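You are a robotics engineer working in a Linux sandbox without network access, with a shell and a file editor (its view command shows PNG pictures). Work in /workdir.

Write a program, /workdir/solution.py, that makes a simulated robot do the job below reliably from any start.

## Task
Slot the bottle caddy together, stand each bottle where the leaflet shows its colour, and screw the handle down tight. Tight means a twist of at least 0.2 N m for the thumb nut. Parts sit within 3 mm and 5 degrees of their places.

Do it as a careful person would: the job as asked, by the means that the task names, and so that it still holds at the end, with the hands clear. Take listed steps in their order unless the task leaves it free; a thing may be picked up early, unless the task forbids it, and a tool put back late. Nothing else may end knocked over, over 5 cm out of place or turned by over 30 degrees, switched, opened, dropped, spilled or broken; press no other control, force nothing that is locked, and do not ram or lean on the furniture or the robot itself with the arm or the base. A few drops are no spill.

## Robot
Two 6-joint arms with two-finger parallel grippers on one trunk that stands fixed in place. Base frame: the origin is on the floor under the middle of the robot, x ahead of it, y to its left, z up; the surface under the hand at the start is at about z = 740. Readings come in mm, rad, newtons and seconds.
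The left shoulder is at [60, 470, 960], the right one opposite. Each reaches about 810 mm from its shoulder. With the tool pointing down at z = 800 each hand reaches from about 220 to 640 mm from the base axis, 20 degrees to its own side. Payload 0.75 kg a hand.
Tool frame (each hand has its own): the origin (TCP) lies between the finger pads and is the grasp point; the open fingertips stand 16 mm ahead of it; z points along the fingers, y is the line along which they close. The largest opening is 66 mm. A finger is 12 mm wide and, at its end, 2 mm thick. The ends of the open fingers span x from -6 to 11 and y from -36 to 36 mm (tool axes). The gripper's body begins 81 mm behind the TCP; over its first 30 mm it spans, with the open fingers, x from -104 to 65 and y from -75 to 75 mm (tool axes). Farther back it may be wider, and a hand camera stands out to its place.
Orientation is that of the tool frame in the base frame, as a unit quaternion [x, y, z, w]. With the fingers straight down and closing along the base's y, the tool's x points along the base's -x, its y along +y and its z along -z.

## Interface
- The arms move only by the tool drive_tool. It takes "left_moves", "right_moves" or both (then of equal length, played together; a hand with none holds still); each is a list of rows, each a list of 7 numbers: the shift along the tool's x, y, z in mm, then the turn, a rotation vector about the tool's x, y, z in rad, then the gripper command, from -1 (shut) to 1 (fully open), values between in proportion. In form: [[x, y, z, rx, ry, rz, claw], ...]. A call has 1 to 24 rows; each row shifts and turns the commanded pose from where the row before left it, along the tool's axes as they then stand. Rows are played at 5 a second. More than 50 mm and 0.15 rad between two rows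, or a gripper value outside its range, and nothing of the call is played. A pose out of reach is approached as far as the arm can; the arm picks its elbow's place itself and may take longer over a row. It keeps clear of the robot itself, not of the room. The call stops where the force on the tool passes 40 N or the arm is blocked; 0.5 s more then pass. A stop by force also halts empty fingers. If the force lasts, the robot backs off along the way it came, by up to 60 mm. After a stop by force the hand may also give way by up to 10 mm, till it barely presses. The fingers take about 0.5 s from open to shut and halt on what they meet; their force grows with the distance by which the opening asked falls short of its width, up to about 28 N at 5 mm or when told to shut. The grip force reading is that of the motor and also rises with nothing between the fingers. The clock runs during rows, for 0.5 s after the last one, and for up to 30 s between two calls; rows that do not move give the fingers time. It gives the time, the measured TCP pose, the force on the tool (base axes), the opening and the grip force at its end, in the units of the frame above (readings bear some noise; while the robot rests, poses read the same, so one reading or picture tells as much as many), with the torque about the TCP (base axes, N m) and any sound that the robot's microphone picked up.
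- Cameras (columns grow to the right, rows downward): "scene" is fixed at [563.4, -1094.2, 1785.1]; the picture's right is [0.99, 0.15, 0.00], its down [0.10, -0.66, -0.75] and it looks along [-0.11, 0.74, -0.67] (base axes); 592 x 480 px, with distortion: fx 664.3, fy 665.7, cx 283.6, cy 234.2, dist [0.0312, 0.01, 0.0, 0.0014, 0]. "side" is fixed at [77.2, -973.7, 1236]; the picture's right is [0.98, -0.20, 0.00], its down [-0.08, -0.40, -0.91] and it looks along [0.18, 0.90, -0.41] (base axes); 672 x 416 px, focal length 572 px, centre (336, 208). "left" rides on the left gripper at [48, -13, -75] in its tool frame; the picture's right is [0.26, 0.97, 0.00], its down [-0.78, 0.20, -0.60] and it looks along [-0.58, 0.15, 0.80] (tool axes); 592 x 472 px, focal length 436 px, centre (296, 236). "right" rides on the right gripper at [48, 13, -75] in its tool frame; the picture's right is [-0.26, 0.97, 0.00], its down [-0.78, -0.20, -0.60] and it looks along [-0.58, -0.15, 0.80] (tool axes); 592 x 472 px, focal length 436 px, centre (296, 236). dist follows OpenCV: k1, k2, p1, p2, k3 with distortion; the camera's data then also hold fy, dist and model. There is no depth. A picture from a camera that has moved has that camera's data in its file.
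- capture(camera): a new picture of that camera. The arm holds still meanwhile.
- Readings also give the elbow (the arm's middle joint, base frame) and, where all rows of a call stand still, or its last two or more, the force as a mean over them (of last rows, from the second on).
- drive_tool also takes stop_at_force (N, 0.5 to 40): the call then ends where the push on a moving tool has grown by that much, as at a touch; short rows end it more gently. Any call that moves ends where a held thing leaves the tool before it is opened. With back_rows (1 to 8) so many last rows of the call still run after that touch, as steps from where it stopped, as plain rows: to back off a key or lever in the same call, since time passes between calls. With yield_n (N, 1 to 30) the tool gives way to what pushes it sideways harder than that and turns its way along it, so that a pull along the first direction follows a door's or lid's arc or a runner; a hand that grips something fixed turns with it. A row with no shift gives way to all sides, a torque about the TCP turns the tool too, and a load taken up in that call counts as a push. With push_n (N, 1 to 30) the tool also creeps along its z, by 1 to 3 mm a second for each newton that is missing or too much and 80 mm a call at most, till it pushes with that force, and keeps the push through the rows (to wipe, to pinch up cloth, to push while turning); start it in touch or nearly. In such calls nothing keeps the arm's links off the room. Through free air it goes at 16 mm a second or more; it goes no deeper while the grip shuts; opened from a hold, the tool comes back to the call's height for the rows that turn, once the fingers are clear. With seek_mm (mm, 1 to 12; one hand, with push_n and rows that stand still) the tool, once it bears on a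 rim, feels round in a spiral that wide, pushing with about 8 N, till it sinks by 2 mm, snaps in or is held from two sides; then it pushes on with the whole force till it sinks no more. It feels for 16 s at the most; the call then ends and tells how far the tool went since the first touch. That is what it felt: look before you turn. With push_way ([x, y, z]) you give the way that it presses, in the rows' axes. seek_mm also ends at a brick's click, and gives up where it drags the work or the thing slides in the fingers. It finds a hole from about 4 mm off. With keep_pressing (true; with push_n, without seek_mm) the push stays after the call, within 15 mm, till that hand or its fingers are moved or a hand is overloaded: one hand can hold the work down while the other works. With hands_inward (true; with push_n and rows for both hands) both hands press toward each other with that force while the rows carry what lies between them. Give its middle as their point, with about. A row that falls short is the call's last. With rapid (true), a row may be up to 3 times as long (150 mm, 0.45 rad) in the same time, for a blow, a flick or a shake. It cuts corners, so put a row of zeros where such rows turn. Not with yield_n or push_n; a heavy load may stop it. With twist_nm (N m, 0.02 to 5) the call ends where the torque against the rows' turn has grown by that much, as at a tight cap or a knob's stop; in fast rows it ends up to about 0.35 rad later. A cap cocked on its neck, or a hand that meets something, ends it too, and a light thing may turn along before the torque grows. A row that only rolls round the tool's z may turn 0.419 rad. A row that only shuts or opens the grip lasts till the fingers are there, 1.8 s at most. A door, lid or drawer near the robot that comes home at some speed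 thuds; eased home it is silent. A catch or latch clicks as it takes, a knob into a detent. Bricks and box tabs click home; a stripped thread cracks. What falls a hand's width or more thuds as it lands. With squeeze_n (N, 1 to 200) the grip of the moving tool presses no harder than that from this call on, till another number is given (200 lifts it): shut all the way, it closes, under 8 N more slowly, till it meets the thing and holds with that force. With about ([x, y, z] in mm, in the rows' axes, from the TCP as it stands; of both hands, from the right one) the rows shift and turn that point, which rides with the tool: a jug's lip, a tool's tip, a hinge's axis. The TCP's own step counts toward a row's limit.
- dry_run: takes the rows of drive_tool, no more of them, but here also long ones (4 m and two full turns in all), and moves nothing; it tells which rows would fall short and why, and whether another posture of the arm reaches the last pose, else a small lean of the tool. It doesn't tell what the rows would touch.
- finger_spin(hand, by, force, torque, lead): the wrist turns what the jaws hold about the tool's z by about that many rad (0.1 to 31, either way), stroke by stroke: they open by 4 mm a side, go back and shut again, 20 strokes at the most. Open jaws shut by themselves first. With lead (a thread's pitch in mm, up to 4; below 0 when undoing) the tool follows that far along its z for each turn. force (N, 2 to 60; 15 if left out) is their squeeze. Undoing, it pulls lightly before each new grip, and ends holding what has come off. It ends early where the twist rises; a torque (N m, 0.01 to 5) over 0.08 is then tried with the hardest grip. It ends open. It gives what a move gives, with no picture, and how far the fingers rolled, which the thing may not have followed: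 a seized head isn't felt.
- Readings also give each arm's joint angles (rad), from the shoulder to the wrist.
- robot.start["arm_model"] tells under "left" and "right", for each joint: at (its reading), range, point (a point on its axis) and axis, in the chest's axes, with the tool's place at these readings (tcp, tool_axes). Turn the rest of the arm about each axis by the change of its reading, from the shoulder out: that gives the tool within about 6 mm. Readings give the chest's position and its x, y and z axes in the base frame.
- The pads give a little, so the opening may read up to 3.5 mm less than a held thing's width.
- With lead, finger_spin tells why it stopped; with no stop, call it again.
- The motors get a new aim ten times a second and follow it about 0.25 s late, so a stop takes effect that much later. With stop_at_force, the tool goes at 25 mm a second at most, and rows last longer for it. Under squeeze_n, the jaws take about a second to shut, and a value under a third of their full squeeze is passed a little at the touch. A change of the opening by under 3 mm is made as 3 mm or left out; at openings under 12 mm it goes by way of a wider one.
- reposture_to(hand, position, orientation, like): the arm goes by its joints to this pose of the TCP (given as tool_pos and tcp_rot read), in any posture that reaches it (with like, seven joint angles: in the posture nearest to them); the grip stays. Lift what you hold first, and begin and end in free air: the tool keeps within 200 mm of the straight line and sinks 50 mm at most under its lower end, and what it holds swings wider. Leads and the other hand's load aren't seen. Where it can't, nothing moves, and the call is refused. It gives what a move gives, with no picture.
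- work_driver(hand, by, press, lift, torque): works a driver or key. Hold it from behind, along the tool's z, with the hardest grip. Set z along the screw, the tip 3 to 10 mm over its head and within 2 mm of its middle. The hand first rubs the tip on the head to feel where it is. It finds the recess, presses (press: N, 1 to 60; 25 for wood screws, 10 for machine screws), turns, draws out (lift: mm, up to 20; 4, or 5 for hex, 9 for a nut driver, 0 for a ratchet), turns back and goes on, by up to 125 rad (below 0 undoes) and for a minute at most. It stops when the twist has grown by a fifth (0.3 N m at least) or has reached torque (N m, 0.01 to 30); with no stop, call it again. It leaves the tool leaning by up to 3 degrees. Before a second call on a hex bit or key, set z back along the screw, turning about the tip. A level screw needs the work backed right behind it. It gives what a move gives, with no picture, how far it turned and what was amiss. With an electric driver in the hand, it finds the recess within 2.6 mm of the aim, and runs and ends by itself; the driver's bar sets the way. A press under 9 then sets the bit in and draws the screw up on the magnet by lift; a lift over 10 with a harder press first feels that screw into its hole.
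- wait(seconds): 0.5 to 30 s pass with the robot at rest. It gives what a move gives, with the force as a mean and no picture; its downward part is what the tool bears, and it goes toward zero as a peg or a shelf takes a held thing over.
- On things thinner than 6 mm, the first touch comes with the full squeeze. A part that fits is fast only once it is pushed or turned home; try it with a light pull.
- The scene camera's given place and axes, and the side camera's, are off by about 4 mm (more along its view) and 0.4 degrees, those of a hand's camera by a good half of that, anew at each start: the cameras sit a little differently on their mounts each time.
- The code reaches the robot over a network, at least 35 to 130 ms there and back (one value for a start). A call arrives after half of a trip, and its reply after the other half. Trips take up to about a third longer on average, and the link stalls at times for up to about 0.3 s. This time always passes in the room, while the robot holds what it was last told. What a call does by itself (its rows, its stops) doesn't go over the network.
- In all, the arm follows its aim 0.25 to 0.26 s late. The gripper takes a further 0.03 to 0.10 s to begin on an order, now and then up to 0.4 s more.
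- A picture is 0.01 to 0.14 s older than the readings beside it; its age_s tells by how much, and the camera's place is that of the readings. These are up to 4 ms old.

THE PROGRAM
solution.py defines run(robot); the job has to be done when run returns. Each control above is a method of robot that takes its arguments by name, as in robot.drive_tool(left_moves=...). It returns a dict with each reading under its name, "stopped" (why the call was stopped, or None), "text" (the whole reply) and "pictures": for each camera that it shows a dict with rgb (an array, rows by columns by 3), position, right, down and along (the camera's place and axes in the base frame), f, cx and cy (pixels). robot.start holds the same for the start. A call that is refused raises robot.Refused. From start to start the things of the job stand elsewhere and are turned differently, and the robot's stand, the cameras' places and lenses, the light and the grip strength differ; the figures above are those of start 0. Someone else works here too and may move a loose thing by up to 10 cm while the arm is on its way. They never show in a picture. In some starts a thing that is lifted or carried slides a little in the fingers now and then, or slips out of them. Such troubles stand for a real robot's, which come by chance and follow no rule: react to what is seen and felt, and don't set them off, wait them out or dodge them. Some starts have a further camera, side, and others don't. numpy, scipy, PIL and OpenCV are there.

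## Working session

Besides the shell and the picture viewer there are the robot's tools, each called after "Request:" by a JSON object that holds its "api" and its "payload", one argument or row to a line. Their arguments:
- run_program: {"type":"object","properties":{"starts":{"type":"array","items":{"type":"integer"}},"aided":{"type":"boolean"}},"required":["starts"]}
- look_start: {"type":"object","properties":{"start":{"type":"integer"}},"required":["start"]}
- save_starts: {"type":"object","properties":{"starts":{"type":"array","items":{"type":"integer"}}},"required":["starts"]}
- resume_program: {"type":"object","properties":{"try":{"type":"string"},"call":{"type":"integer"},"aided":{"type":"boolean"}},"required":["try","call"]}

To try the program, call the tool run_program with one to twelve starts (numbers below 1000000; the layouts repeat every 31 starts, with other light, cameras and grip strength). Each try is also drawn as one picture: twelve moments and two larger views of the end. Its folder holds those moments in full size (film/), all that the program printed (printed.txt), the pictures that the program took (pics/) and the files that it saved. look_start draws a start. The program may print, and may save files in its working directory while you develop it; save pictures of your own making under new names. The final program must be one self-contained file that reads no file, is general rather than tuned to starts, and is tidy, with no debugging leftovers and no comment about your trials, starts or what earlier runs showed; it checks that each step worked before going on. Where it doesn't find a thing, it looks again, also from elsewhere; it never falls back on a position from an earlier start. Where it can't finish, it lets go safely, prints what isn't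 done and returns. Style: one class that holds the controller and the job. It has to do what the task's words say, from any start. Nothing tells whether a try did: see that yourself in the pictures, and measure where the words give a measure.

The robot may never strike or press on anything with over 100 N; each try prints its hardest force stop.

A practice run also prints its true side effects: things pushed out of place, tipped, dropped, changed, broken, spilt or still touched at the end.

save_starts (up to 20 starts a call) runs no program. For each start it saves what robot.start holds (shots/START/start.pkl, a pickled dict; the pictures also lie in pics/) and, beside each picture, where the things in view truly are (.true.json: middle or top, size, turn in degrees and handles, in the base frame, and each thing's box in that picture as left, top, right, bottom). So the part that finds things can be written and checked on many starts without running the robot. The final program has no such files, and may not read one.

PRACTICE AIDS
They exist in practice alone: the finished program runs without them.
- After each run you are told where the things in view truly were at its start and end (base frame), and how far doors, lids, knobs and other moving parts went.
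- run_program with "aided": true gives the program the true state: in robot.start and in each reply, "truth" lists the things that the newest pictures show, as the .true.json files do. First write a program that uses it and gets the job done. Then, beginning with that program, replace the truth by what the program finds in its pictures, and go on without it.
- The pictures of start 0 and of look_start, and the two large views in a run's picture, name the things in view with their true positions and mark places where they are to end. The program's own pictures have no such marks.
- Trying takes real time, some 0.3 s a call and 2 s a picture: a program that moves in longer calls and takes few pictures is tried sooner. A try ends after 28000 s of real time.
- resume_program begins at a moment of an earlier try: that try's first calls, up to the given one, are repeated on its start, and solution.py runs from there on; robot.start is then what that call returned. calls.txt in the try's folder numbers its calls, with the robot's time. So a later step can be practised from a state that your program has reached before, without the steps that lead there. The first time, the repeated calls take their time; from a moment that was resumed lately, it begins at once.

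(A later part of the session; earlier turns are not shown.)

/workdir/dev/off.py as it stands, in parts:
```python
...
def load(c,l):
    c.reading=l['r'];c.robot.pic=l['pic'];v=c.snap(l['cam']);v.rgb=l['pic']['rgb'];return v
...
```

```bash
cd /workdir && cat src/c_vision.py src/d_filter.py
```

```text
# ---------------------------------------------------------------- matching shapes to pictures

# Each paint's log(red / green) and log(blue / green) with the table taken as grey, and their spread.
PAINTS = {"wood": (0.30, -0.45, 0.09, 0.18), "brown": (0.60, -0.70, 0.15, 0.25), "green": (-0.60, -0.15, 0.25, 0.13),
          "brass": (0.30, -1.0, 0.13, 0.45), "red": (1.2, -0.1, 0.35, 0.25), "yellow": (0.13, -1.3, 0.09, 0.5),
          "blue": (-0.5, 0.65, 0.3, 0.25), "cider": (-0.9, -1.0, 0.45, 0.45), "bitter": (0.7, -0.3, 0.35, 0.25),
          "ginger": (0.3, -1.1, 0.1, 0.4)}
BINS = 8


def project(view, points):
    return points[..., :2] / np.maximum(points[..., 2:], 1) * view.focal + view.centre


def lookup(image, pixels, *layer):
    """Values at the nearest pixels; the border stands in for all that lies beyond it."""
    rows, columns = image.shape[-2:]
    column = np.clip(pixels[..., 0] + 0.5, 0, columns - 1).astype(int)
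    return image[(*layer, np.clip(pixels[..., 1] + 0.5, 0, rows - 1).astype(int), column)]


def finger_mask(view, mount, width):
    """The pixels that the hand's own fingers cover, and the picture's border."""
    rows, columns = view.size
    grid = np.stack(np.meshgrid(np.arange(2, columns, 4), np.arange(2, rows, 4)), -1)
    rays = np.c_[(grid.reshape(-1, 2) - view.centre) / view.focal, np.ones(grid.size // 2)] * 200
    covered = False
    for side in (-1, 1):
        eye = pose(y=-side * width / 2) @ mount
        covered = covered | hides(finger_shape(side), carry(eye, rays), eye[:3, 3], 0.9)
    mask = cv2.resize(covered.reshape(grid.shape[:2]).astype(np.uint8), (columns, rows), interpolation=cv2.INTER_NEAREST)
    mask[:4] = mask[-4:] = mask[:, :4] = mask[:, -4:] = 1
    return mask > 0


def develop(view, rgb):
    """Adds to a view its tones, colours, and the distance to the nearest edge of each direction."""
    view.tone = cv2.GaussianBlur(np.sqrt(rgb.astype(np.float32) + 4) * 16, (0, 0), 0.7)
    smooth = cv2.GaussianBlur(view.tone, (0, 0), 0.8)
    dx, dy = cv2.Sobel(smooth, -1, 1, 0) / 8, cv2.Sobel(smooth, -1, 0, 1) / 8
    xx, yy, xy = (dx * dx).sum(2), (dy * dy).sum(2), (dx * dy).sum(2)
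    angle, strength = np.arctan2(2 * xy, xx - yy) / 2, np.sqrt((xx + yy + np.hypot(xx - yy, 2 * xy)) / 2)
    view.faint = max(1.2, 2.5 * float(np.median(strength)))
    slopes = [(50 * strength * part(angle)).astype(np.int16) for part in (np.cos, np.sin)]
    edges = cv2.Canny(*slopes, 50 * view.faint, 100 * view.faint, L2gradient=True) > 0
    view.distance = np.array([
        cv2.distanceTransform((~edges | (np.abs(wrap(angle - k * np.pi / BINS, np.pi)) > 0.33)).astype(np.uint8),
                              cv2.DIST_L2, 3) for k in range(BINS)])
    logs = np.log(cv2.GaussianBlur(rgb.astype(np.float32), (0, 0), 1.0) + 4)
    view.chroma, view.light, view.likeness = logs[..., ::2] - logs[..., 1:2], logs[..., 1], {}


def likeness(view, paint):
    """How much each pixel looks like a paint, from 0 to 1."""
    if paint not in view.likeness:
        off = (view.chroma - view.cast - PAINTS[paint][:2]) / PAINTS[paint][2:]
        view.likeness[paint] = np.exp(-0.5 * np.maximum((off * off).sum(2) - 1.5, 0)).astype(np.float32)
    return view.likeness[paint]


def in_sight(view, points, at, blockers):
    """Which points of a thing at a pose (camera frame, as are the blockers') the view can show."""
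    points = carry(at, points)
    seen = (points[:, 2] > 20) & ~lookup(view.mask, project(view, points))
    for shape, other, margin in blockers:
        if seen.any():
            back = inv(other)
            seen[seen] = ~hides(shape, carry(back, points[seen]), back[:3, 3], margin)
    return seen


def edge_samples(view, shape, at, blockers):
    """The visible points of a shape's edges, each with the normal of its plane through the eye."""
    eye = inv(at)[:3, 3]
    points, normals = [shape.points], [unit(np.cross(shape.ways, shape.points - eye))]
    x, y, radius, z, slope = shape.outline.T
    cosine = (radius + slope * (z - eye[2])) / np.hypot(eye[0] - x, eye[1] - y)
    for side in (-1, 1):
        angle = np.arctan2(eye[1] - y, eye[0] - x) + side * np.arccos(np.clip(cosine, -1, 1))
        grazed = np.abs(cosine) < 0.97
        points.append(np.c_[x + radius * np.cos(angle), y + radius * np.sin(angle), z][grazed])
        normals.append(unit(np.c_[np.cos(angle), np.sin(angle), slope])[grazed])
    points, normals = np.vstack(points), np.vstack(normals)
    seen = in_sight(view, points, at, [*blockers, (shape, at, -0.08)])
    return points[seen], normals[seen]


def in_picture(view, points, normals, at):
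    """Pixels and picture normals of edge samples, and how a step of the thing moves them along those."""
    placed, across = carry(at, points), (normals @ at[:3, :3].T)[:, :2]
    gain = view.focal / (np.maximum(placed[:, 2], 1) * (norm(across, axis=1) + 1e-6))
    return project(view, placed), unit(across), np.c_[normals, np.cross(points, normals)] * gain[:, None]


def nearest_edges(view, pixels, across, span):
    """The offset along each normal to the best edge within span, and the trust it deserves."""
    offsets = np.arange(-span - 1, span + 1.1, 0.5)
    profile = 0
    for shift in (-2, 0, 2):
        at = pixels[:, None] + across[:, None] * offsets[:, None] + shift * (across[:, None, ::-1] * [1, -1])
        profile = profile + cv2.remap(view.tone, at.astype(np.float32), None, cv2.INTER_LINEAR,
                                      borderMode=cv2.BORDER_REPLICATE) / 3
    slope, offsets = norm(profile[:, 2:] - profile[:, :-2], axis=2), offsets[1:-1]
    peak = (slope[:, 1:-1] > slope[:, :-2]) & (slope[:, 1:-1] >= slope[:, 2:])
    merit = peak * np.minimum(slope[:, 1:-1], 8 * view.faint) * np.exp(-0.5 * (offsets[1:-1] / (0.6 * span)) ** 2)
    row, best = np.arange(len(pixels)), merit.argmax(1) + 1
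    before, top, after = (slope[row, best + k] for k in (-1, 0, 1))
    offset = offsets[best] + 0.5 * np.clip(0.5 * (before - after) / (before - 2 * top + after - 1e-6), -1, 1)
    return offset, np.clip((top / view.faint - 1) / 1.5, 0, 1) * (merit.max(1) > 0)


def moved_pixels(view, points, at, steps):
    turns = at[:3, :3] @ Rotation.from_rotvec(steps[:, 3:]).as_matrix()
    return project(view, points @ turns.transpose(0, 2, 1) + carry(at, steps[:, :3])[:, None])


def paint_scores(view, paints, at, steps):
    """How well the colours fit after each step: the mean over the paints that are in sight."""
    scores = []
    for name, points in paints:
        pixels = moved_pixels(view, points, at, steps)
        free = ~lookup(view.mask, pixels)
        scores.append(((lookup(likeness(view, name), pixels) * free).sum(1) + 0.3) / (free.sum(1) + 1))
    return np.mean(scores, 0) if scores else np.full(len(steps), 0.6)


def rough_steps(view, points, normals, paints, at, spread, rng):
    """A few steps from the expected pose, as far as its spread allows, that bring it onto edges."""
    some = rng.permutation(len(points))[:140]
    _, across, gain = in_picture(view, points[some], normals[some], at)
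    bins = np.round(np.arctan2(across[:, 1], across[:, 0]) * BINS / np.pi).astype(int) % BINS
    root = np.linalg.cholesky(spread)
    power, axes = np.linalg.eigh((gain @ root).T @ (gain @ root) / len(some))
    power, root = np.maximum(power, 0), root @ axes
    if power.sum() < 0.5:
        return [np.zeros(6)]
    scale = np.clip(np.sqrt(power.max()) / 3, 1.5, 8)
    cloud = rng.normal(size=(int(min(12000, 60 * np.sqrt(1 + 4 * power / scale ** 2).prod())), 6)) * 1.3
    while True:
        steps = cloud @ root.T
        distance = lookup(view.distance, moved_pixels(view, points[some], at, steps), bins)
        score = (np.mean(1 / (1 + (distance / scale) ** 2), 1) + 0.5 * paint_scores(view, paints, at, steps)
                 - 0.004 * (cloud ** 2).sum(1))
        best = []
        for candidate in cloud[np.argsort(-score)[:300]]:
            if len(best) < 12 and all(power @ (candidate - kept) ** 2 > scale ** 2 for kept in best):
                best.append(candidate)
        if scale < 1.1:
            return [root @ candidate for candidate in best[:3]]
        scatter = rng.normal(size=(90, len(best), 6)) * 0.5 / np.sqrt(1 + power / scale ** 2)
        cloud, scale = np.vstack([best, (best + scatter).reshape(-1, 6)]), scale * 0.7


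def refine(view, sampler, at, spread, step):
    """Draws a pose onto the edges near it. Gives the step, what the picture says of it, and the fit."""
    prior = inv(spread)
    for span in (3, 2.5, 2, 2):
        if span != 2.5:
            points, normals = sampler(at @ step_pose(step))
        if len(points) < 12:
            return None
        pixels, across, _ = in_picture(view, points, normals, at @ step_pose(step))
        offset, trust = nearest_edges(view, pixels, across, span)
        found = pixels + across * offset[:, None]
        for _ in range(3):
            pixels, _, gain = in_picture(view, points, normals, at @ step_pose(step))
            miss = ((found - pixels) * across).sum(1)
            weight = trust / (1 + (miss / (0.3 * span)) ** 2)
            information, pull = gain.T @ (gain * weight[:, None]), gain.T @ (weight * miss)
            evidence = pull + information @ step
            step = np.linalg.solve(information + prior, evidence)
    return SimpleNamespace(step=step, information=information, evidence=evidence, fit=weight.mean(), count=len(points),
                           surprise=step @ prior @ step, pixels=pixels, weight=weight)


def match(view, shape, at, spread, blockers, rng, sampler=None):
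    """The best match of a shape near a pose in the camera's frame, or None if it is out of sight."""
    sampler = sampler or (lambda placed: edge_samples(view, shape, placed, blockers))
    spread = spread + np.diag([1e-4] * 3 + [1e-8] * 3)
    points, normals = sampler(at)
    if len(points) < 16:
        return None
    paints = [(name, probes[in_sight(view, probes, at, blockers)]) for name, probes in shape.paints]
    paints = [(name, probes) for name, probes in paints if len(probes) > 2]
    results = [refine(view, sampler, at, spread, step)
               for step in rough_steps(view, points, normals, paints, at, spread, rng)]
    results = [result for result in results if result]
    for result in results:
        result.colour = paint_scores(view, paints, at, result.step[None])[0]
        result.merit = result.fit + 0.5 * result.colour - 0.004 * result.surprise
    return max(results, key=lambda result: result.merit, default=None)


# ---------------------------------------------------------------- the controller

# The spreads of an arm's errors: joint offsets, joint drift, the camera's place on the hand, the shoulder's place.
ARM_SPREAD = np.array([[0.02, 0.02, 0.025, 0.045, 0.04, 0.045], [0.0014, 0.0016, 0.002, 0.002, 0.0022, 0.002],
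                       [2.0, 2.0, 3.5, 0.005, 0.005, 0.005], [3.5, 3.5, 2.5, 0.004, 0.005, 0]])
MODEL_NOISE = np.array([0.15] * 3 + [0.0012] * 3)
IN_MM = np.array([1, 1, 1, 100, 100, 100])


def upright(kind, shift, turn):
    """The spread of a thing that stands on its base."""
    return np.array([shift, shift, 0.3, 0.002, 0.002, 0 if kind in ROUND else turn])


class Caddy:
    """Holds the estimate of the scene, the arm control and the job."""

    def __init__(self, robot):
        self.robot, self.reading = robot, robot.start
        self.rng = np.random.default_rng(1)
        self.covariance = np.diag(np.tile(ARM_SPREAD.ravel(), 2) ** 2)
        self.arms, self.things = {}, []
        for index, hand in enumerate(HANDS):
            q = self.joints(hand)
            mount = inv(forward(shoulder(hand), q)) @ self.camera_reading(robot.start["pictures"][hand])
            self.arms[hand] = SimpleNamespace(
                slot=ARM_SPREAD.size * index, offset=np.zeros(6), drift=np.zeros(6), drift_at=q, eye=mount,
                root=shoulder(hand), mount=mount, cast=None, aim=None, goal=q, lag=np.zeros(6), way=np.zeros(6),
                claw=1.0, held=None)
        self.frame, self.stand, self.leaflet = (self.add(kind) for kind in ("frame", "stand", "leaflet"))
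        for place, kind in enumerate(("side", "side", "middle", "cross", "cross"), -2):
            self.anchor(self.add(kind), self.stand, pose(0, place * STAND_PITCH, STAND_FLOOR), [1.5, 0.5, 0.3, 0.01, 0, 0.004])
        for kind in ("handle", *BOTTLES, *BOTTLES, "nut", "nut"):
            self.add(kind)
        self.cells, self.table = None, None

    # ------------------------------------------------------------ readings and the filter

    def joints(self, hand):
        """The arm's joint angles as read, from both the joints' and the tool's reading."""
        tool = assemble(Rotation.from_quat(self.reading[f"{hand}_tcp_rot"]).as_matrix(), self.reading[f"{hand}_tool_pos"])
        q = np.delete(self.reading[f"{hand}_joint angles"], 2) * JOINT_SIGNS[hand]
        weights = np.array([1, 1, 1, 200, 200, 200])
        gain = weights[:, None] * (inv(adjoint(tool)) @ joint_twists(shoulder(hand), q))
        return q + np.linalg.solve(gain.T @ gain + 300 ** 2 * np.eye(6),
                                   gain.T @ (weights * step_between(forward(shoulder(hand), q), tool)))

    def width(self, hand):
        return self.reading[f"{hand}_width"]

    @staticmethod
    def camera_reading(picture):
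        axes = np.array([picture["right"], picture["down"], picture["along"]]).T
        return assemble(Rotation.from_matrix(axes).as_matrix(), picture["position"])

    def kinship(self, hand, q):
        return np.exp(-norm((q - self.arms[hand].drift_at) * [1, 1, 1, 0.7, 0.7, 0.3]) / 0.8)

    def error(self, hand, q):
        """True less read joint angles: a lasting offset, and a drift that holds only near the last look."""
        arm = self.arms[hand]
        return arm.offset + arm.drift * self.kinship(hand, q)

    def true_joints(self, hand, q=None):
        q = self.joints(hand) if q is None else q
        return q + self.error(hand, q)

    def tool(self, hand, q=None):
        return forward(self.arms[hand].root, self.true_joints(hand, q))

    def parts(self, hand):
        return arm_parts(hand, self.arms[hand].root, self.true_joints(hand), self.width(hand))

    def where(self, thing):
        if thing.parent is None:
            return thing.local
        return (self.tool(thing.parent) if thing.parent in HANDS else self.where(thing.parent)) @ thing.local

    def known(self, *kinds):
        """The things, of these kinds or of all, whose places are known."""
        return [thing for thing in self.things if (thing.kind in kinds or not kinds)
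                and not thing.lost and not getattr(thing.parent, "lost", False)]

    def sway(self, thing, q=None):
        """How the state's errors move a thing, or a hand at the reading q: a twist for each."""
        if thing in HANDS:
            arm, gain = self.arms[thing], np.zeros((6, len(self.covariance)))
            gain[:, arm.slot:arm.slot + 12] = np.tile(joint_twists(arm.root, self.true_joints(thing, q)), 2)
            gain[:, arm.slot + 18:arm.slot + 24] = adjoint(arm.root)
            return gain
        gain = np.zeros((6, len(self.covariance))) if thing.parent is None else self.sway(thing.parent)
        gain[:, thing.slot:thing.slot + 6] = adjoint(self.where(thing))
        return gain

    def drift_to(self, hand, q):
        arm, keep = self.arms[hand], self.kinship(hand, q)
        part = slice(arm.slot + 6, arm.slot + 12)
        self.covariance[part] *= keep
        self.covariance[:, part] *= keep
        self.covariance[part, part] += np.diag((1 - keep ** 2) * ARM_SPREAD[1] ** 2)
        arm.drift, arm.drift_at = arm.drift * keep, q

    def add(self, kind):
        thing = SimpleNamespace(slot=len(self.covariance), kind=kind, shape=shape_of(kind), parent=None, local=None,
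                                lost=True, misses=0, seat=None)
        self.covariance = np.pad(self.covariance, (0, 6))
        self.things.append(thing)
        return thing

    def anchor(self, thing, parent, local, spread):
        """Sets what a thing rests on or is held by, its pose there, and how unsure that is."""
        thing.parent, thing.local, thing.lost, thing.misses = parent, local, False, 0
        part = slice(thing.slot, thing.slot + 6)
        self.covariance[part] = self.covariance[:, part] = 0
        self.loosen(thing, spread)

    def loosen(self, thing, spread):
        part = slice(thing.slot, thing.slot + 6)
        self.covariance[part, part] += np.diag(np.square(spread))

    def absorb(self, result, noise=MODEL_NOISE):
        """Updates the filter with a match; a long step counts for less, as it is only nearly linear."""
        noise = noise * max(1, norm(result.step * IN_MM) / 2.5) ** 1.5
        soften = inv(np.eye(6) + result.information * noise ** 2)
        information, evidence = soften @ result.information, soften @ result.evidence
        reach = self.covariance @ result.gain.T
        kalman = reach @ inv(np.eye(6) + information @ result.gain @ reach)
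        change = kalman @ evidence
        self.covariance -= kalman @ information @ reach.T
        self.covariance = (self.covariance + self.covariance.T) / 2
        for arm in self.arms.values():
            offset, drift, eye, root = change[arm.slot:arm.slot + ARM_SPREAD.size].reshape(-1, 6)
            arm.offset, arm.drift = arm.offset + offset, arm.drift + drift
            arm.eye, arm.root = arm.eye @ step_pose(eye), arm.root @ step_pose(root)
        for thing in self.things:
            if thing.local is not None:
                thing.local = thing.local @ step_pose(change[thing.slot:thing.slot + 6])

    # ------------------------------------------------------------ looking

    def blank_view(self, hand, q):
        picture = self.robot.start["pictures"][hand]
        view = SimpleNamespace(hand=hand, q=q, size=picture["rgb"].shape[:2], focal=picture["f"], seen=[],
                               centre=np.array([picture["cx"], picture["cy"]]) - 0.5, width=self.width(hand))
        view.mask = finger_mask(view, self.arms[hand].eye, view.width)
        view.parts = self.parts(OTHER[hand])
        return view

    def snap(self, hand):
        arm = self.arms[hand]
        picture = self.robot.capture(camera=hand)["pictures"][hand]
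        view = self.blank_view(hand, inverse(shoulder(hand), self.camera_reading(picture) @ inv(arm.mount)))
        develop(view, picture["rgb"])
        if arm.cast is None:
            grey = view.chroma[~view.mask & (view.light > np.log(50)) & (view.light < np.log(220))]
            arm.cast = np.zeros(2)
            for radius in (0.3, 0.15, 0.08, 0.05):
                arm.cast = np.median(grey[norm(grey - arm.cast, axis=1) < radius], 0)
        view.cast = arm.cast
        return view

    def camera(self, view):
        return self.tool(view.hand, view.q) @ self.arms[view.hand].eye

    def scenery(self, view, but=()):
        """All that may hide something in a view: shapes, their poses and a margin for each."""
        return ([(shape, at, 3.0) for shape, at in view.parts] + [(shape_of("room"), np.eye(4), 0.0)]
                + [(thing.shape, self.where(thing), 0.0) for thing in self.known() if thing not in but])

    def compare(self, view, thing, extra=np.zeros(6), shape=None):
        """Matches a thing where the filter expects it, give or take extra, and leaves the filter as it is."""
        self.drift_to(view.hand, view.q)
        if thing.parent == OTHER[view.hand]:
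            self.drift_to(thing.parent, self.joints(thing.parent))
        at, sway, camera = self.where(thing), self.sway(thing), self.sway(view.hand, view.q)
        if thing.parent == view.hand:
            at, sway = self.tool(view.hand, view.q) @ thing.local, camera.copy()
            sway[:, thing.slot:thing.slot + 6] = adjoint(at)
        slot, back = self.arms[view.hand].slot, inv(self.camera(view))
        camera[:, slot + 12:slot + 18] = adjoint(self.camera(view))
        gain = inv(adjoint(at)) @ (sway - camera)
        but = [other for other in self.things if other is thing or (shape and other.parent is thing)]
        blockers = [(other, back @ place, margin) for other, place, margin in self.scenery(view, but)]
        result = match(view, shape or thing.shape, back @ at, gain @ self.covariance @ gain.T + np.diag(extra ** 2),
                       blockers, self.rng)
        if result:
            result.gain = gain
        return result

    def see_fingers(self, view):
        """Finds how the camera really sits on the hand from the edges of both fingers."""
        arm = self.arms[view.hand]
        points = np.vstack([finger_shape(side).marks + [0, side * view.width / 2, 0] for side in (-1, 1)])
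        ways = np.vstack([finger_shape(side).mark_ways for side in (-1, 1)])

        def sampler(at):
            inside = (np.abs(project(view, carry(at, points)) - view.centre) < view.centre - 6).all(1)
            return points[inside], unit(np.cross(ways, points - inv(at)[:3, 3]))[inside]
        for _ in range(2):
            gain = np.zeros((6, len(self.covariance)))
            gain[:, arm.slot + 12:arm.slot + 18] = -adjoint(arm.eye)
            result = match(view, finger_shape(1), inv(arm.eye), gain @ self.covariance @ gain.T, [], self.rng, sampler)
            if not result or result.fit < 0.55:
                return
            result.gain = gain
            self.absorb(result, np.array([0.6, 0.2, 0.4, 0.003, 0.003, 0.003]))
            view.mask = finger_mask(view, arm.eye, view.width)
```

```bash
cd /workdir && cat dev/e_motion.old dev/off.py dev/col.py dev/p7.py dev/mk.py
```

```text
    # ------------------------------------------------------------ moving

    def drive(self, hand, aims, **options):
        """Plays commanded poses as rows, and tells whether all of them were played."""
        arm, rows = self.arms[hand], []
        for aim in aims:
            step = step_between(arm.aim, aim)
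            for left in range(int(max(norm(step[:3]) / 49, norm(step[3:]) / 0.147)) + 1, 0, -1):
                step = step_between(arm.aim, aim) / left
                step = np.r_[step[:3].round(1), step[3:].round(4)]
                arm.aim = arm.aim @ step_pose(step)
                rows.append([*step.tolist(), arm.claw])
        for first in range(0, len(rows), 24):
            self.reading = self.robot.drive_tool(**{f"{hand}_moves": rows[first:first + 24]}, **options)
            if self.reading["stopped"] or "out of reach" in self.reading["text"]:
                arm.goal, arm.way, arm.synced = self.joints(hand), np.zeros(6), False
                arm.aim = forward(hand, arm.goal)
                return False
        return True

    def synchronise(self, hand):
        """Makes the commanded pose known again, by sending the arm to where it is."""
        arm, q = self.arms[hand], self.joints(hand)
        aim = forward(hand, q - sag(hand, q) - arm.lag)
        self.reading = self.robot.reposture_to(
            hand=hand, position=aim[:3, 3].tolist(), orientation=Rotation.from_matrix(aim[:3, :3]).as_quat().tolist(),
            like=list(self.reading[f"{hand}_joint angles"]))
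        arm.aim, arm.goal, arm.way, arm.synced = aim, q, np.zeros(6), True

    def follow(self, hand, path, push=None, **options):
        """Leads an arm along true joint angles, allowing for its sag and its joints' friction.

        With push, the force that the tool is to exert, the move is taken to be in contact.
        """
        arm, aims = self.arms[hand], []
        for q in path:
            q = q - self.error(hand, q)
            arm.way, arm.goal = np.clip(arm.way + (q - arm.goal) / 0.003, -1, 1), q
            aims.append(forward(hand, q - sag(hand, q) - arm.lag + arm.way * deadband(hand, q) + flex(hand, q, push)))
        done = self.drive(hand, aims + aims[-1:], **options)
        if done and push is None:
            arm.lag = np.clip(arm.lag + 0.5 * (self.joints(hand) - arm.goal), -0.04, 0.04)
        return done

    def move(self, hand, target, step=20.0, push=None, **options):
        """Takes the tool along a straight line, by about step in each row."""
        start = forward(hand, self.true_joints(hand, self.arms[hand].goal))
        change = step_between(start, target)
        parts = eased(max(norm(change[:3]), 300 * norm(change[3:])) / step)
        return self.follow(hand, [inverse(hand, blend(start, target, part)) for part in parts], push, **options)

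    def set_claw(self, hand, width, **options):
        arm = self.arms[hand]
        if arm.claw != 2 * width / OPENING - 1 or options:
            arm.claw = 2 * width / OPENING - 1
            self.drive(hand, [arm.aim] * 2, **options)
"""offline helpers: replay logged pictures through the filter"""
import os
os.environ['OMP_NUM_THREADS']='1'
import pickle,sys,time,glob,collections
src=''.join(open('/workdir/src/'+f).read() for f in sorted(os.listdir('/workdir/src')) if f.endswith('.py'))
open('/tmp/core.py','w').write(src)
exec(compile(src,'/tmp/core.py','exec'),globals())
cv2.setNumThreads(1)
np.set_printoptions(precision=2,suppress=True,linewidth=180,legacy='1.25')
TRUTH=pickle.load(open('/workdir/dev/truth.pkl','rb'))
class Replay:
    Refused=KeyError
    def __init__(s,start): s.start=pickle.load(open(f'/workdir/shots/{start}/start.pkl','rb'))
    def capture(s,camera): return {'pictures':{camera:s.pic}}
def load(c,l):
    c.reading=l['r'];c.robot.pic=l['pic'];v=c.snap(l['cam']);v.rgb=l['pic']['rgb'];return v
def kind_of(n):
    for k in('frame','stand','middle','side','cross','cider','bitter','ginger','handle','nut'):
        if k in n: return k
def seed(c,things,sd=1.):
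    things=[t for t in things if t['centre'][1]>-600]
    m=[t for t in things if 'middle' in t['name']][0];x=[t for t in things if 'cross' in t['name']][0]
    S=pose(*m['centre'][:2],740,m['yaw']*DEG)
    if (inv(S)@np.r_[x['centre'],1])[1]<0: S=S@pose(yaw=np.pi)
    c.anchor(c.stand,None,S,upright('stand',sd,.01))
    for t in things:
        k=kind_of(t['name'])
        if k and k not in BOARDS+('stand',):
            th=[x for x in c.things if x.kind==k and x.lost][0]
            c.anchor(th,None,pose(*t['centre'][:2],740,t['yaw']*DEG*(k not in ROUND)),upright(k,sd,.01))
def draw(v,results,sc=1,mask=False):
    im=cv2.resize(v.rgb[:,:,::-1].copy(),None,fx=sc,fy=sc,interpolation=cv2.INTER_CUBIC)
    if mask:
        m=cv2.resize(v.mask.astype(np.uint8),None,fx=sc,fy=sc,interpolation=0);im[cv2.morphologyEx(m,cv2.MORPH_GRADIENT,np.ones((2,2)))>0]=(255,0,255)
    for r in results:
        for u,w in zip(r.pixels,r.weight): cv2.circle(im,tuple(((u+.5)*sc).astype(int)),1 if sc>=2 else 0,(0,int(255*w),int(255*(1-w))),-1)
    return cv2.rotate(im,cv2.ROTATE_180)
def sheet(ims,n,name='a'):
    ims=list(ims)
    while len(ims)%n: ims.append(ims[0]*0)
    cv2.imwrite(f'/workdir/view/{name}.png',np.vstack([np.hstack(ims[i:i+n]) for i in range(0,len(ims),n)]))
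from off import *
D=collections.defaultdict(list);FIT=collections.defaultdict(list)
for s in (0,1,2,4,5,6):
    L=pickle.load(open(f'../runs/013_start{s}/log.pkl','rb'));c=Caddy(Replay(s));seed(c,TRUTH[s])
    for h in HANDS:
        for l in [l for l in L if l['cam']==h][:3]: c.see_fingers(load(c,l))
    print(s,[c.arms[h].cast for h in HANDS])
    for i in sorted(range(len(L)),key=lambda i:(L[i]['tag']!='calib',i)):
        v=load(c,L[i]);back=inv(c.camera(v))
        for t in sorted(c.known(),key=lambda t:-t.shape.radius):
            r=c.compare(v,t)
            if r and r.fit>.45 and r.count>40:
                c.absorb(r);back=inv(c.camera(v));bl=[(a,back@b,m) for a,b,m in c.scenery(v,[t])]
                for name,P in t.shape.paints:
                    at=back@c.where(t);P=P[in_sight(v,P,at,bl)];u=project(v,carry(at,P))
                    ch=np.stack([lookup(v.chroma[...,k],u) for k in(0,1)]+[lookup(v.light,u)],1)-np.r_[v.cast,0]
                    D[(t.kind,name)].append(np.c_[ch,np.full(len(ch),2*s+HANDS.index(v.hand))])
    print([(step_between(shoulder(h),c.arms[h].root)*[1,1,1,1e3,1e3,1e3]).round(1) for h in HANDS])
D={k:np.vstack(v) for k,v in D.items()};pickle.dump(D,open('col.pkl','wb'))
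im=np.full((900,1200,3),255,'u1');cols=[(0,0,0),(0,160,0),(0,140,255),(0,60,140),(160,160,160),(0,200,200),(80,255,80),(0,0,255),(120,0,120),(255,0,0),(200,200,0),(255,0,255)]
for (k,A),col in zip(sorted(D.items()),cols):
    print(k,len(A),np.percentile(A[:,:3],[10,50,90],axis=0).T.ravel(),'cam medians sd',np.array([np.median(A[A[:,3]==j,:2],0) for j in np.unique(A[:,3])]).std(0))
    for a in A[np.random.permutation(len(A))[:900]]: cv2.circle(im,(int(550+a[0]*300),int(270-a[1]*300)),1,col,-1)
    m=np.median(A,0);cv2.putText(im,'/'.join(k),(int(550+m[0]*300)+30,int(270-m[1]*300)),0,.5,col,1)
cv2.imwrite('../view/a.png',im)
import pickle
def run(robot):
    c=Caddy(robot);log=[];moves=[]
    def go(h,T):
        q0,q1=c.true_joints(h),inverse(h,T)
        n=max(norm(forward(h,q0)[:3,3]-T[:3,3])/45,np.abs(q1-q0).max()/.14)
        if not c.follow(h,[q0+(q1-q0)*u for u in eased(n)]): print('stop',c.reading['text'][-200:]);c.synchronise(h)
    def cap(h,tag):
        r=robot.capture(camera=h);log.append(dict(cam=h,tag=tag,pic=r['pictures'][h],r={k:v for k,v in c.reading.items() if k!='pictures'},way=c.arms[h].way.copy()))
    home={h:pose(250,450*s,1100)@pointing(0) for h,s in(('left',1),('right',-1))}
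    try:
        for h in HANDS:
            c.synchronise(h);c.move(h,raised(c.tool(h),max(0,1080-c.tool(h)[2,3])),40);go(h,home[h])
        F=[t for t in robot.start['truth'] if 'frame' in t['name']]
        for h,s in(('left',1),('right',-1)):
            for x,y,z,yaw,lean in[(230,500,1110,0,-5),(230,330,1120,0,-5),(270,200,1100,-35,0),(200,120,1060,0,-10),(430,230,1060,-150,-5),(450,380,1080,-55,0)]:
                go(h,pose(x,s*y,z)@pointing(s*yaw*DEG,lean*DEG));cap(h,'survey')
            if h=='left':
                go(h,pose(420,380,1060)@pointing(0,20*DEG));cap(h,'leaflet')
            if F and CALIB(robot):
                P=np.array([*F[0]['centre'][:2],800]);rng=np.random.default_rng(3);Q=[]
                while len(Q)<16:
                    T=pointing(rng.uniform(-np.pi,np.pi),rng.uniform(-25,45)*DEG,rng.uniform(-30,30)*DEG);C=T@c.arms[h].eye
                    T[:3,3]=P-rng.uniform(290,430)*(C[:3,2]-.15*C[:3,1])-C[:3,3];q=inverse(h,T)
                    if slack(q)>.1 and 1010<T[2,3]<1150 and 200<T[0,3]<560 and np.abs(q[3])<1.5: Q.append(T)
                for T in sorted(Q,key=lambda T:inverse(h,T)[5]):
                    go(h,raised(T,0));cap(h,'calib')
                for T in Q[:4]:
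                    go(h,T);e=[]
                    for k in range(5):
                        e.append(step_between(c.tool(h),T)*[1,1,1,100,100,100]);c.move(h,T,8)
                    c.move(h,raised(T,-12),6);e.append(step_between(c.tool(h),raised(T,-12))*[1,1,1,100,100,100]);moves.append((h,inverse(h,T),np.array(e)))
            go(h,home[h])
    finally: pickle.dump(log,open('log.pkl','wb'));pickle.dump(moves,open('moves.pkl','wb'))
CALIB=lambda robot:True
"""mk.py [extra.py ...]: builds solution.py from src plus dev extras"""
import os,sys
src=''.join(open('/workdir/src/'+f).read() for f in sorted(os.listdir('/workdir/src')) if f.endswith('.py'))
for f in sys.argv[1:]: src+='\n\n'+open('/workdir/dev/'+f).read()
compile(src,'solution','exec');open('/workdir/solution.py','w').write(src);print(len(src.splitlines()),'lines')
```

View /workdir/start0/pics/000_scene.png

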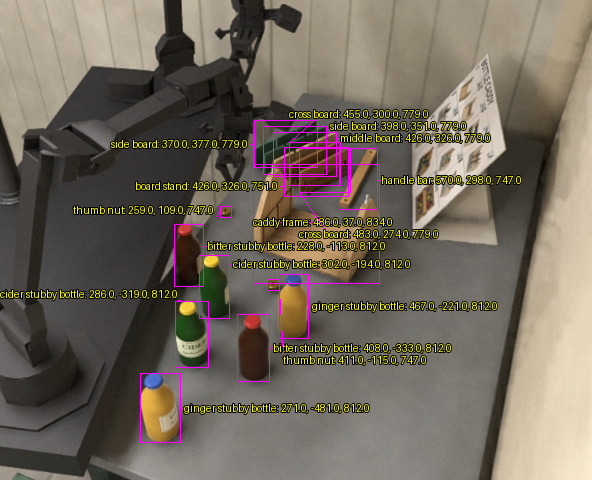

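```bash
cd /workdir && cat dev/sheet.py dev/lay.py; ls runs view; python - <<'E'
import pickle
T=pickle.load(open('dev/truth.pkl','rb'))
for t in T[0]: print(t)
E
```

```text
import pickle,cv2,numpy as np,sys
L=pickle.load(open(sys.argv[1]+'/log.pkl','rb'))
idx=eval(sys.argv[2]); n=int(sys.argv[4]) if len(sys.argv)>4 else 3
ims=[]
for i in idx:
    im=L[i]['pic']['rgb'][:,:,::-1].copy()
    if L[i]['cam'] in('left','right'): im=cv2.rotate(im,cv2.ROTATE_180)
    im=cv2.resize(im,(592,472))
    cv2.putText(im,f"{i} {L[i]['tag']}",(5,20),0,0.5,(0,255,255),1); ims.append(im)
while len(ims)%n: ims.append(ims[0]*0)
cv2.imwrite(sys.argv[3],np.vstack([np.hstack(ims[i:i+n]) for i in range(0,len(ims),n)]))
print(len(L))
import cv2,numpy as np,pickle,sys
W=pickle.load(open('dev/truth.pkl','rb'))
sc=0.3
def P(x,y): return (int((750-y)*sc),int((950-x)*sc))
ims=[]
for s in eval(sys.argv[1]):
    st=pickle.load(open(f'shots/{s}/start.pkl','rb'));p=st['pictures']['scene']
    v,u=np.mgrid[0:int(950*sc),0:int(1500*sc)];X=np.stack([950-v/sc,750-u/sc,0*u+740.],-1)-p['position']
    a,b,c=X@p['right'],X@p['down'],X@p['along'];a/=c;b/=c;r2=a*a+b*b;k=p.get('dist',[0]*5);m=1+k[0]*r2+k[1]*r2*r2
    im=cv2.remap(p['rgb'][:,:,::-1],(a*m*p['f']+p['cx']).astype('f4'),(b*m*p.get('fy',p['f'])+p['cy']).astype('f4'),1)
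    im=cv2.convertScaleAbs(im,alpha=1.2)
    for t in W[s]:
        x,y,_=t['centre'];a=np.radians(t['yaw']);L,Wd,_=t['size']
        if 'bottle' in t['name'] or 'nut' in t['name']: cv2.circle(im,P(x,y),int(L/2*sc)+1,(255,255,0) if 'nut' in t['name'] else (0,0,255),1)
        else: cv2.polylines(im,[np.array([P(x+i*L/2*np.cos(a)-j*Wd/2*np.sin(a),y+i*L/2*np.sin(a)+j*Wd/2*np.cos(a)) for i,j in((1,1),(1,-1),(-1,-1),(-1,1))])],1,(255,0,255),1)
    for y in(470,-470): cv2.circle(im,P(60,y),int(585*sc),(0,255,0),1)
    for x in(100,200,300): cv2.line(im,P(x,20),P(x,-20),(255,255,255),1)
    cv2.putText(im,str(s),(5,20),0,0.7,(0,255,255),2);ims.append(im)
while len(ims)%4: ims.append(ims[0]*0)
cv2.imwrite('view/a.png',np.vstack([np.hstack(ims[i:i+4]) for i in range(0,len(ims),4)]))
print({t['name'] for s in W for t in W[s]})
runs:
003_start0
004_start0
005_start1
006_start1
007_start1
008_start0
008_start1
008_start2
008_start3
009_start0
009_start31
009_start62
010_start0
010_start62
011_start0
012_start0
013_start0
013_start1
013_start2
013_start4
013_start5
013_start6
014_start7
014_start8
014_start9

view:
a.png
b.png
lay0.png
lay1.png
scenes0.png
scenes12.png
scenes24.png
{'name': 'caddy frame', 'centre': [486.0, 37.0, 834.0], 'size': [234.0, 164.0, 188.0], 'yaw': -19.0, 'tilt': 0, 'foot_top_z': [740.0, 928.0], 'box': [0, 0, 215, 283]}
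{'name': 'side board', 'centre': [370.0, 377.0, 779.0], 'size': [209.0, 6.0, 62.0], 'yaw': -132.0, 'tilt': 0, 'foot_top_z': [748.0, 810.0], 'box': [400, 0, 500, 198]}
{'name': 'side board', 'centre': [398.0, 351.0, 779.0], 'size': [209.0, 6.0, 62.0], 'yaw': -132.0, 'tilt': 0, 'foot_top_z': [748.0, 810.0], 'box': [361, 20, 457, 196]}
{'name': 'middle board', 'centre': [426.0, 326.0, 779.0], 'size': [209.0, 6.0, 62.0], 'yaw': -132.0, 'tilt': 0, 'foot_top_z': [748.0, 810.0], 'box': [324, 45, 422, 218]}
{'name': 'cross board', 'centre': [455.0, 300.0, 779.0], 'size': [164.0, 6.0, 62.0], 'yaw': -132.0, 'tilt': 0, 'foot_top_z': [748.0, 810.0], 'box': [302, 88, 391, 234]}
{'name': 'cross board', 'centre': [483.0, 274.0, 779.0], 'size': [164.0, 6.0, 62.0], 'yaw': -132.0, 'tilt': 0, 'foot_top_z': [748.0, 810.0], 'box': [270, 109, 360, 250]}
{'name': 'bitter stubby bottle', 'centre': [228.0, -113.0, 812.0], 'size': [57.0, 56.0, 145.0], 'yaw': 144.0, 'tilt': 0, 'foot_top_z': [740.0, 885.0]}
{'name': 'bitter stubby bottle', 'centre': [408.0, -333.0, 812.0], 'size': [57.0, 56.0, 145.0], 'yaw': 175.0, 'tilt': 0, 'foot_top_z': [740.0, 885.0]}
{'name': 'cider stubby bottle', 'centre': [286.0, -319.0, 812.0], 'size': [57.0, 56.0, 145.0], 'yaw': 32.0, 'tilt': 0, 'foot_top_z': [740.0, 885.0]}
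{'name': 'cider stubby bottle', 'centre': [302.0, -194.0, 812.0], 'size': [57.0, 56.0, 145.0], 'yaw': 152.0, 'tilt': 0, 'foot_top_z': [740.0, 885.0]}
{'name': 'ginger stubby bottle', 'centre': [467.0, -221.0, 812.0], 'size': [57.0, 56.0, 145.0], 'yaw': 164.0, 'tilt': 0, 'foot_top_z': [740.0, 885.0]}
{'name': 'ginger stubby bottle', 'centre': [271.0, -481.0, 812.0], 'size': [57.0, 56.0, 145.0], 'yaw': 110.0, 'tilt': 0, 'foot_top_z': [740.0, 885.0]}
{'name': 'handle bar', 'centre': [570.0, 298.0, 747.0], 'size': [248.0, 24.0, 15.0], 'yaw': -104.0, 'tilt': 0, 'foot_top_z': [740.0, 755.0], 'box': [215, 184, 399, 273]}
{'name': 'thumb nut', 'centre': [411.0, -115.0, 747.0], 'size': [26.0, 26.0, 14.0], 'yaw': 161.0, 'tilt': 0, 'foot_top_z': [740.0, 754.0]}
{'name': 'thumb nut', 'centre': [259.0, 109.0, 747.0], 'size': [26.0, 26.0, 14.0], 'yaw': 87.0, 'tilt': 0, 'foot_top_z': [740.0, 754.0]}
{'name': 'board stand', 'centre': [426.0, 326.0, 751.0], 'size': [140.0, 184.0, 22.0], 'yaw': -132.0, 'tilt': 0, 'foot_top_z': [740.0, 762.0], 'box': [266, 19, 479, 215]}
```

View /workdir/view/lay0.png

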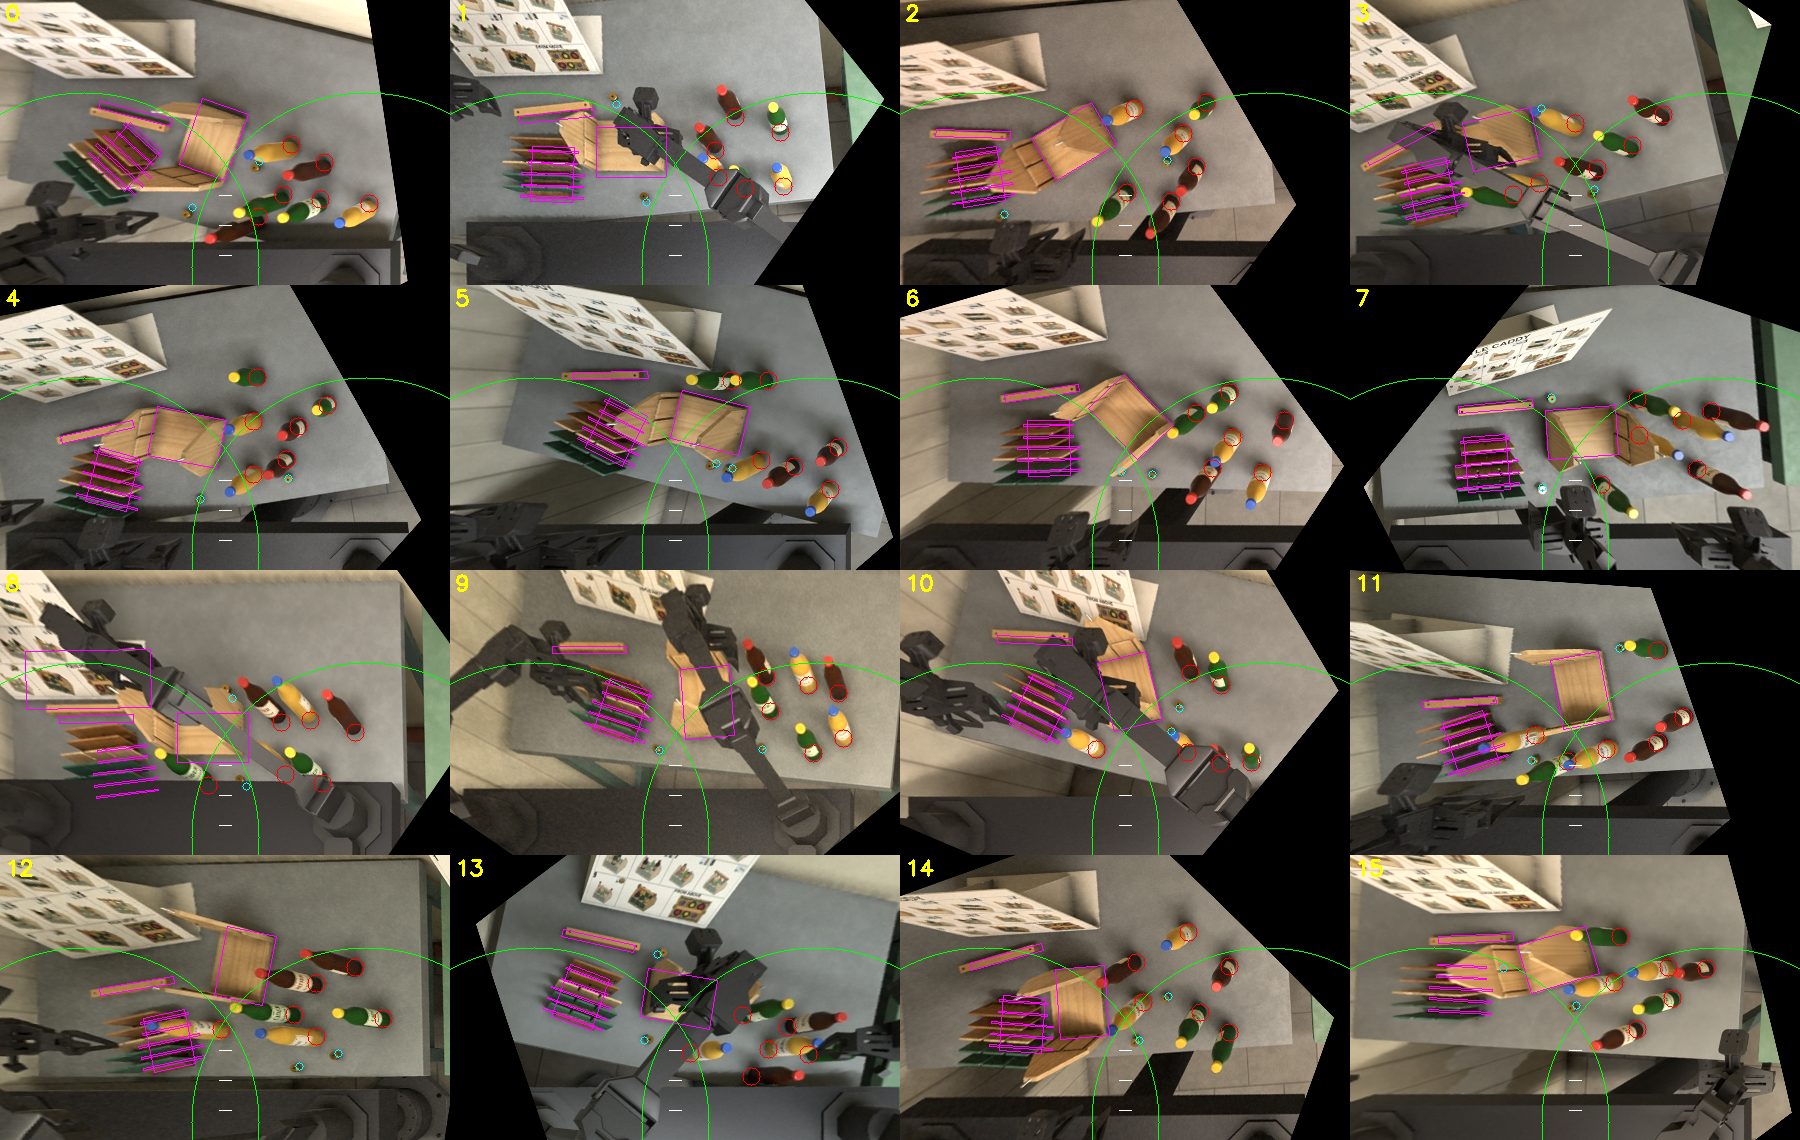

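View /workdir/view/lay1.png

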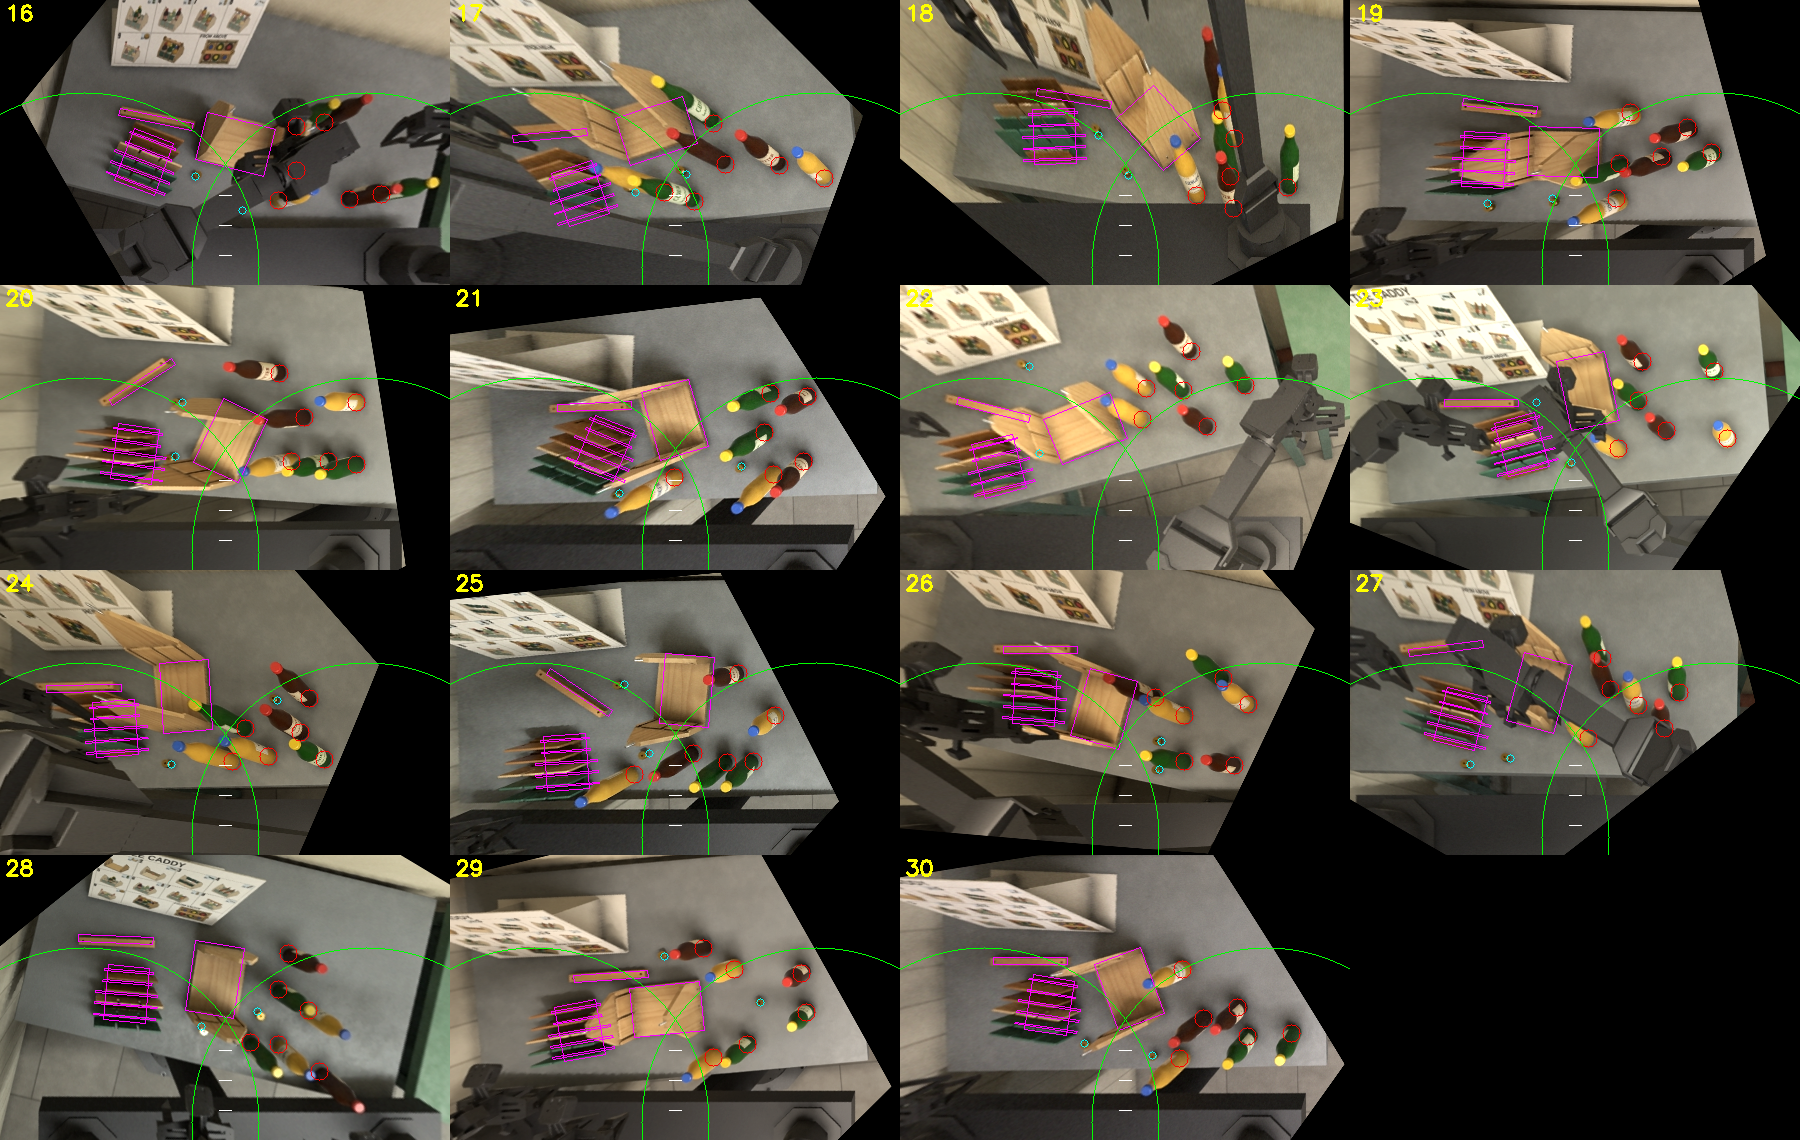

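```bash
cd /workdir/dev && python - <<'E'
import pickle,numpy as np
np.set_printoptions(precision=2,suppress=True,linewidth=180)
D=pickle.load(open('col.pkl','rb'))
for k,A in sorted(D.items()):
    c=A[:,0]+1j*A[:,1];m=np.median(A[:,0])+1j*np.median(A[:,1])
    h=np.angle(c/m);s=np.log(np.abs(c)+1e-3)
    print(k,len(A),'hue',round(np.angle(m),2),np.percentile(h,[5,16,50,84,95]),'sat',np.exp(np.percentile(s,[5,16,50,84,95])),'light',np.exp(np.percentile(A[:,2],[10,50,90])).round())
E
cd /workdir && python dev/sheet.py runs/013_start2 "[0,2,3,5,6,23,24,25,26]" view/a.png 3
```

```text
('bitter', 'bitter') 5129 hue -0.57 [-0.3  -0.17 -0.02  0.17  0.45] sat [0.18 0.31 0.48 0.75 0.99] light [25. 34. 58.]
('bitter', 'red') 2007 hue -0.09 [-0.14 -0.06 -0.01  0.11  0.27] sat [0.16 0.39 0.83 1.1  1.15] light [ 52.  79. 157.]
('cider', 'cider') 8000 hue -2.16 [-0.16 -0.11 -0.04  0.12  0.32] sat [0.31 0.54 0.89 1.17 1.31] light [43. 57. 76.]
('cider', 'yellow') 3180 hue -1.44 [-0.03 -0.01  0.01  0.05  0.1 ] sat [0.35 0.54 0.95 1.18 1.25] light [130. 167. 208.]
('cross', 'brown') 8598 hue -0.91 [-0.13 -0.09 -0.    0.08  0.18] sat [0.29 0.44 0.59 0.77 1.  ] light [ 41.  70. 104.]
('frame', 'wood') 12169 hue -0.98 [-0.06 -0.03 -0.    0.04  0.08] sat [0.28 0.34 0.4  0.47 0.55] light [ 69. 110. 154.]
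('ginger', 'blue') 2563 hue 2.05 [-0.29 -0.13  0.01  0.08  0.13] sat [0.2  0.37 0.65 0.75 0.8 ] light [ 72.  95. 146.]
('ginger', 'ginger') 5896 hue -1.26 [-0.05 -0.03  0.02  0.06  0.13] sat [0.49 0.73 0.85 0.91 0.95] light [ 80. 105. 151.]
('handle', 'wood') 5277 hue -0.99 [-0.03 -0.02  0.01  0.06  0.11] sat [0.32 0.39 0.47 0.51 0.53] light [ 72. 118. 149.]
('middle', 'wood') 4297 hue -0.98 [-0.05 -0.03  0.    0.04  0.08] sat [0.24 0.28 0.35 0.54 0.63] light [ 51.  95. 159.]
('nut', 'brass') 9990 hue -1.22 [-0.64 -0.08 -0.02  0.02  0.07] sat [0.09 0.44 0.74 0.89 0.96] light [ 59.  89. 214.]
('side', 'green') 7377 hue -2.54 [-0.41 -0.2   0.01  0.47  0.77] sat [0.21 0.27 0.37 0.44 0.49] light [ 32.  58. 102.]
45
```

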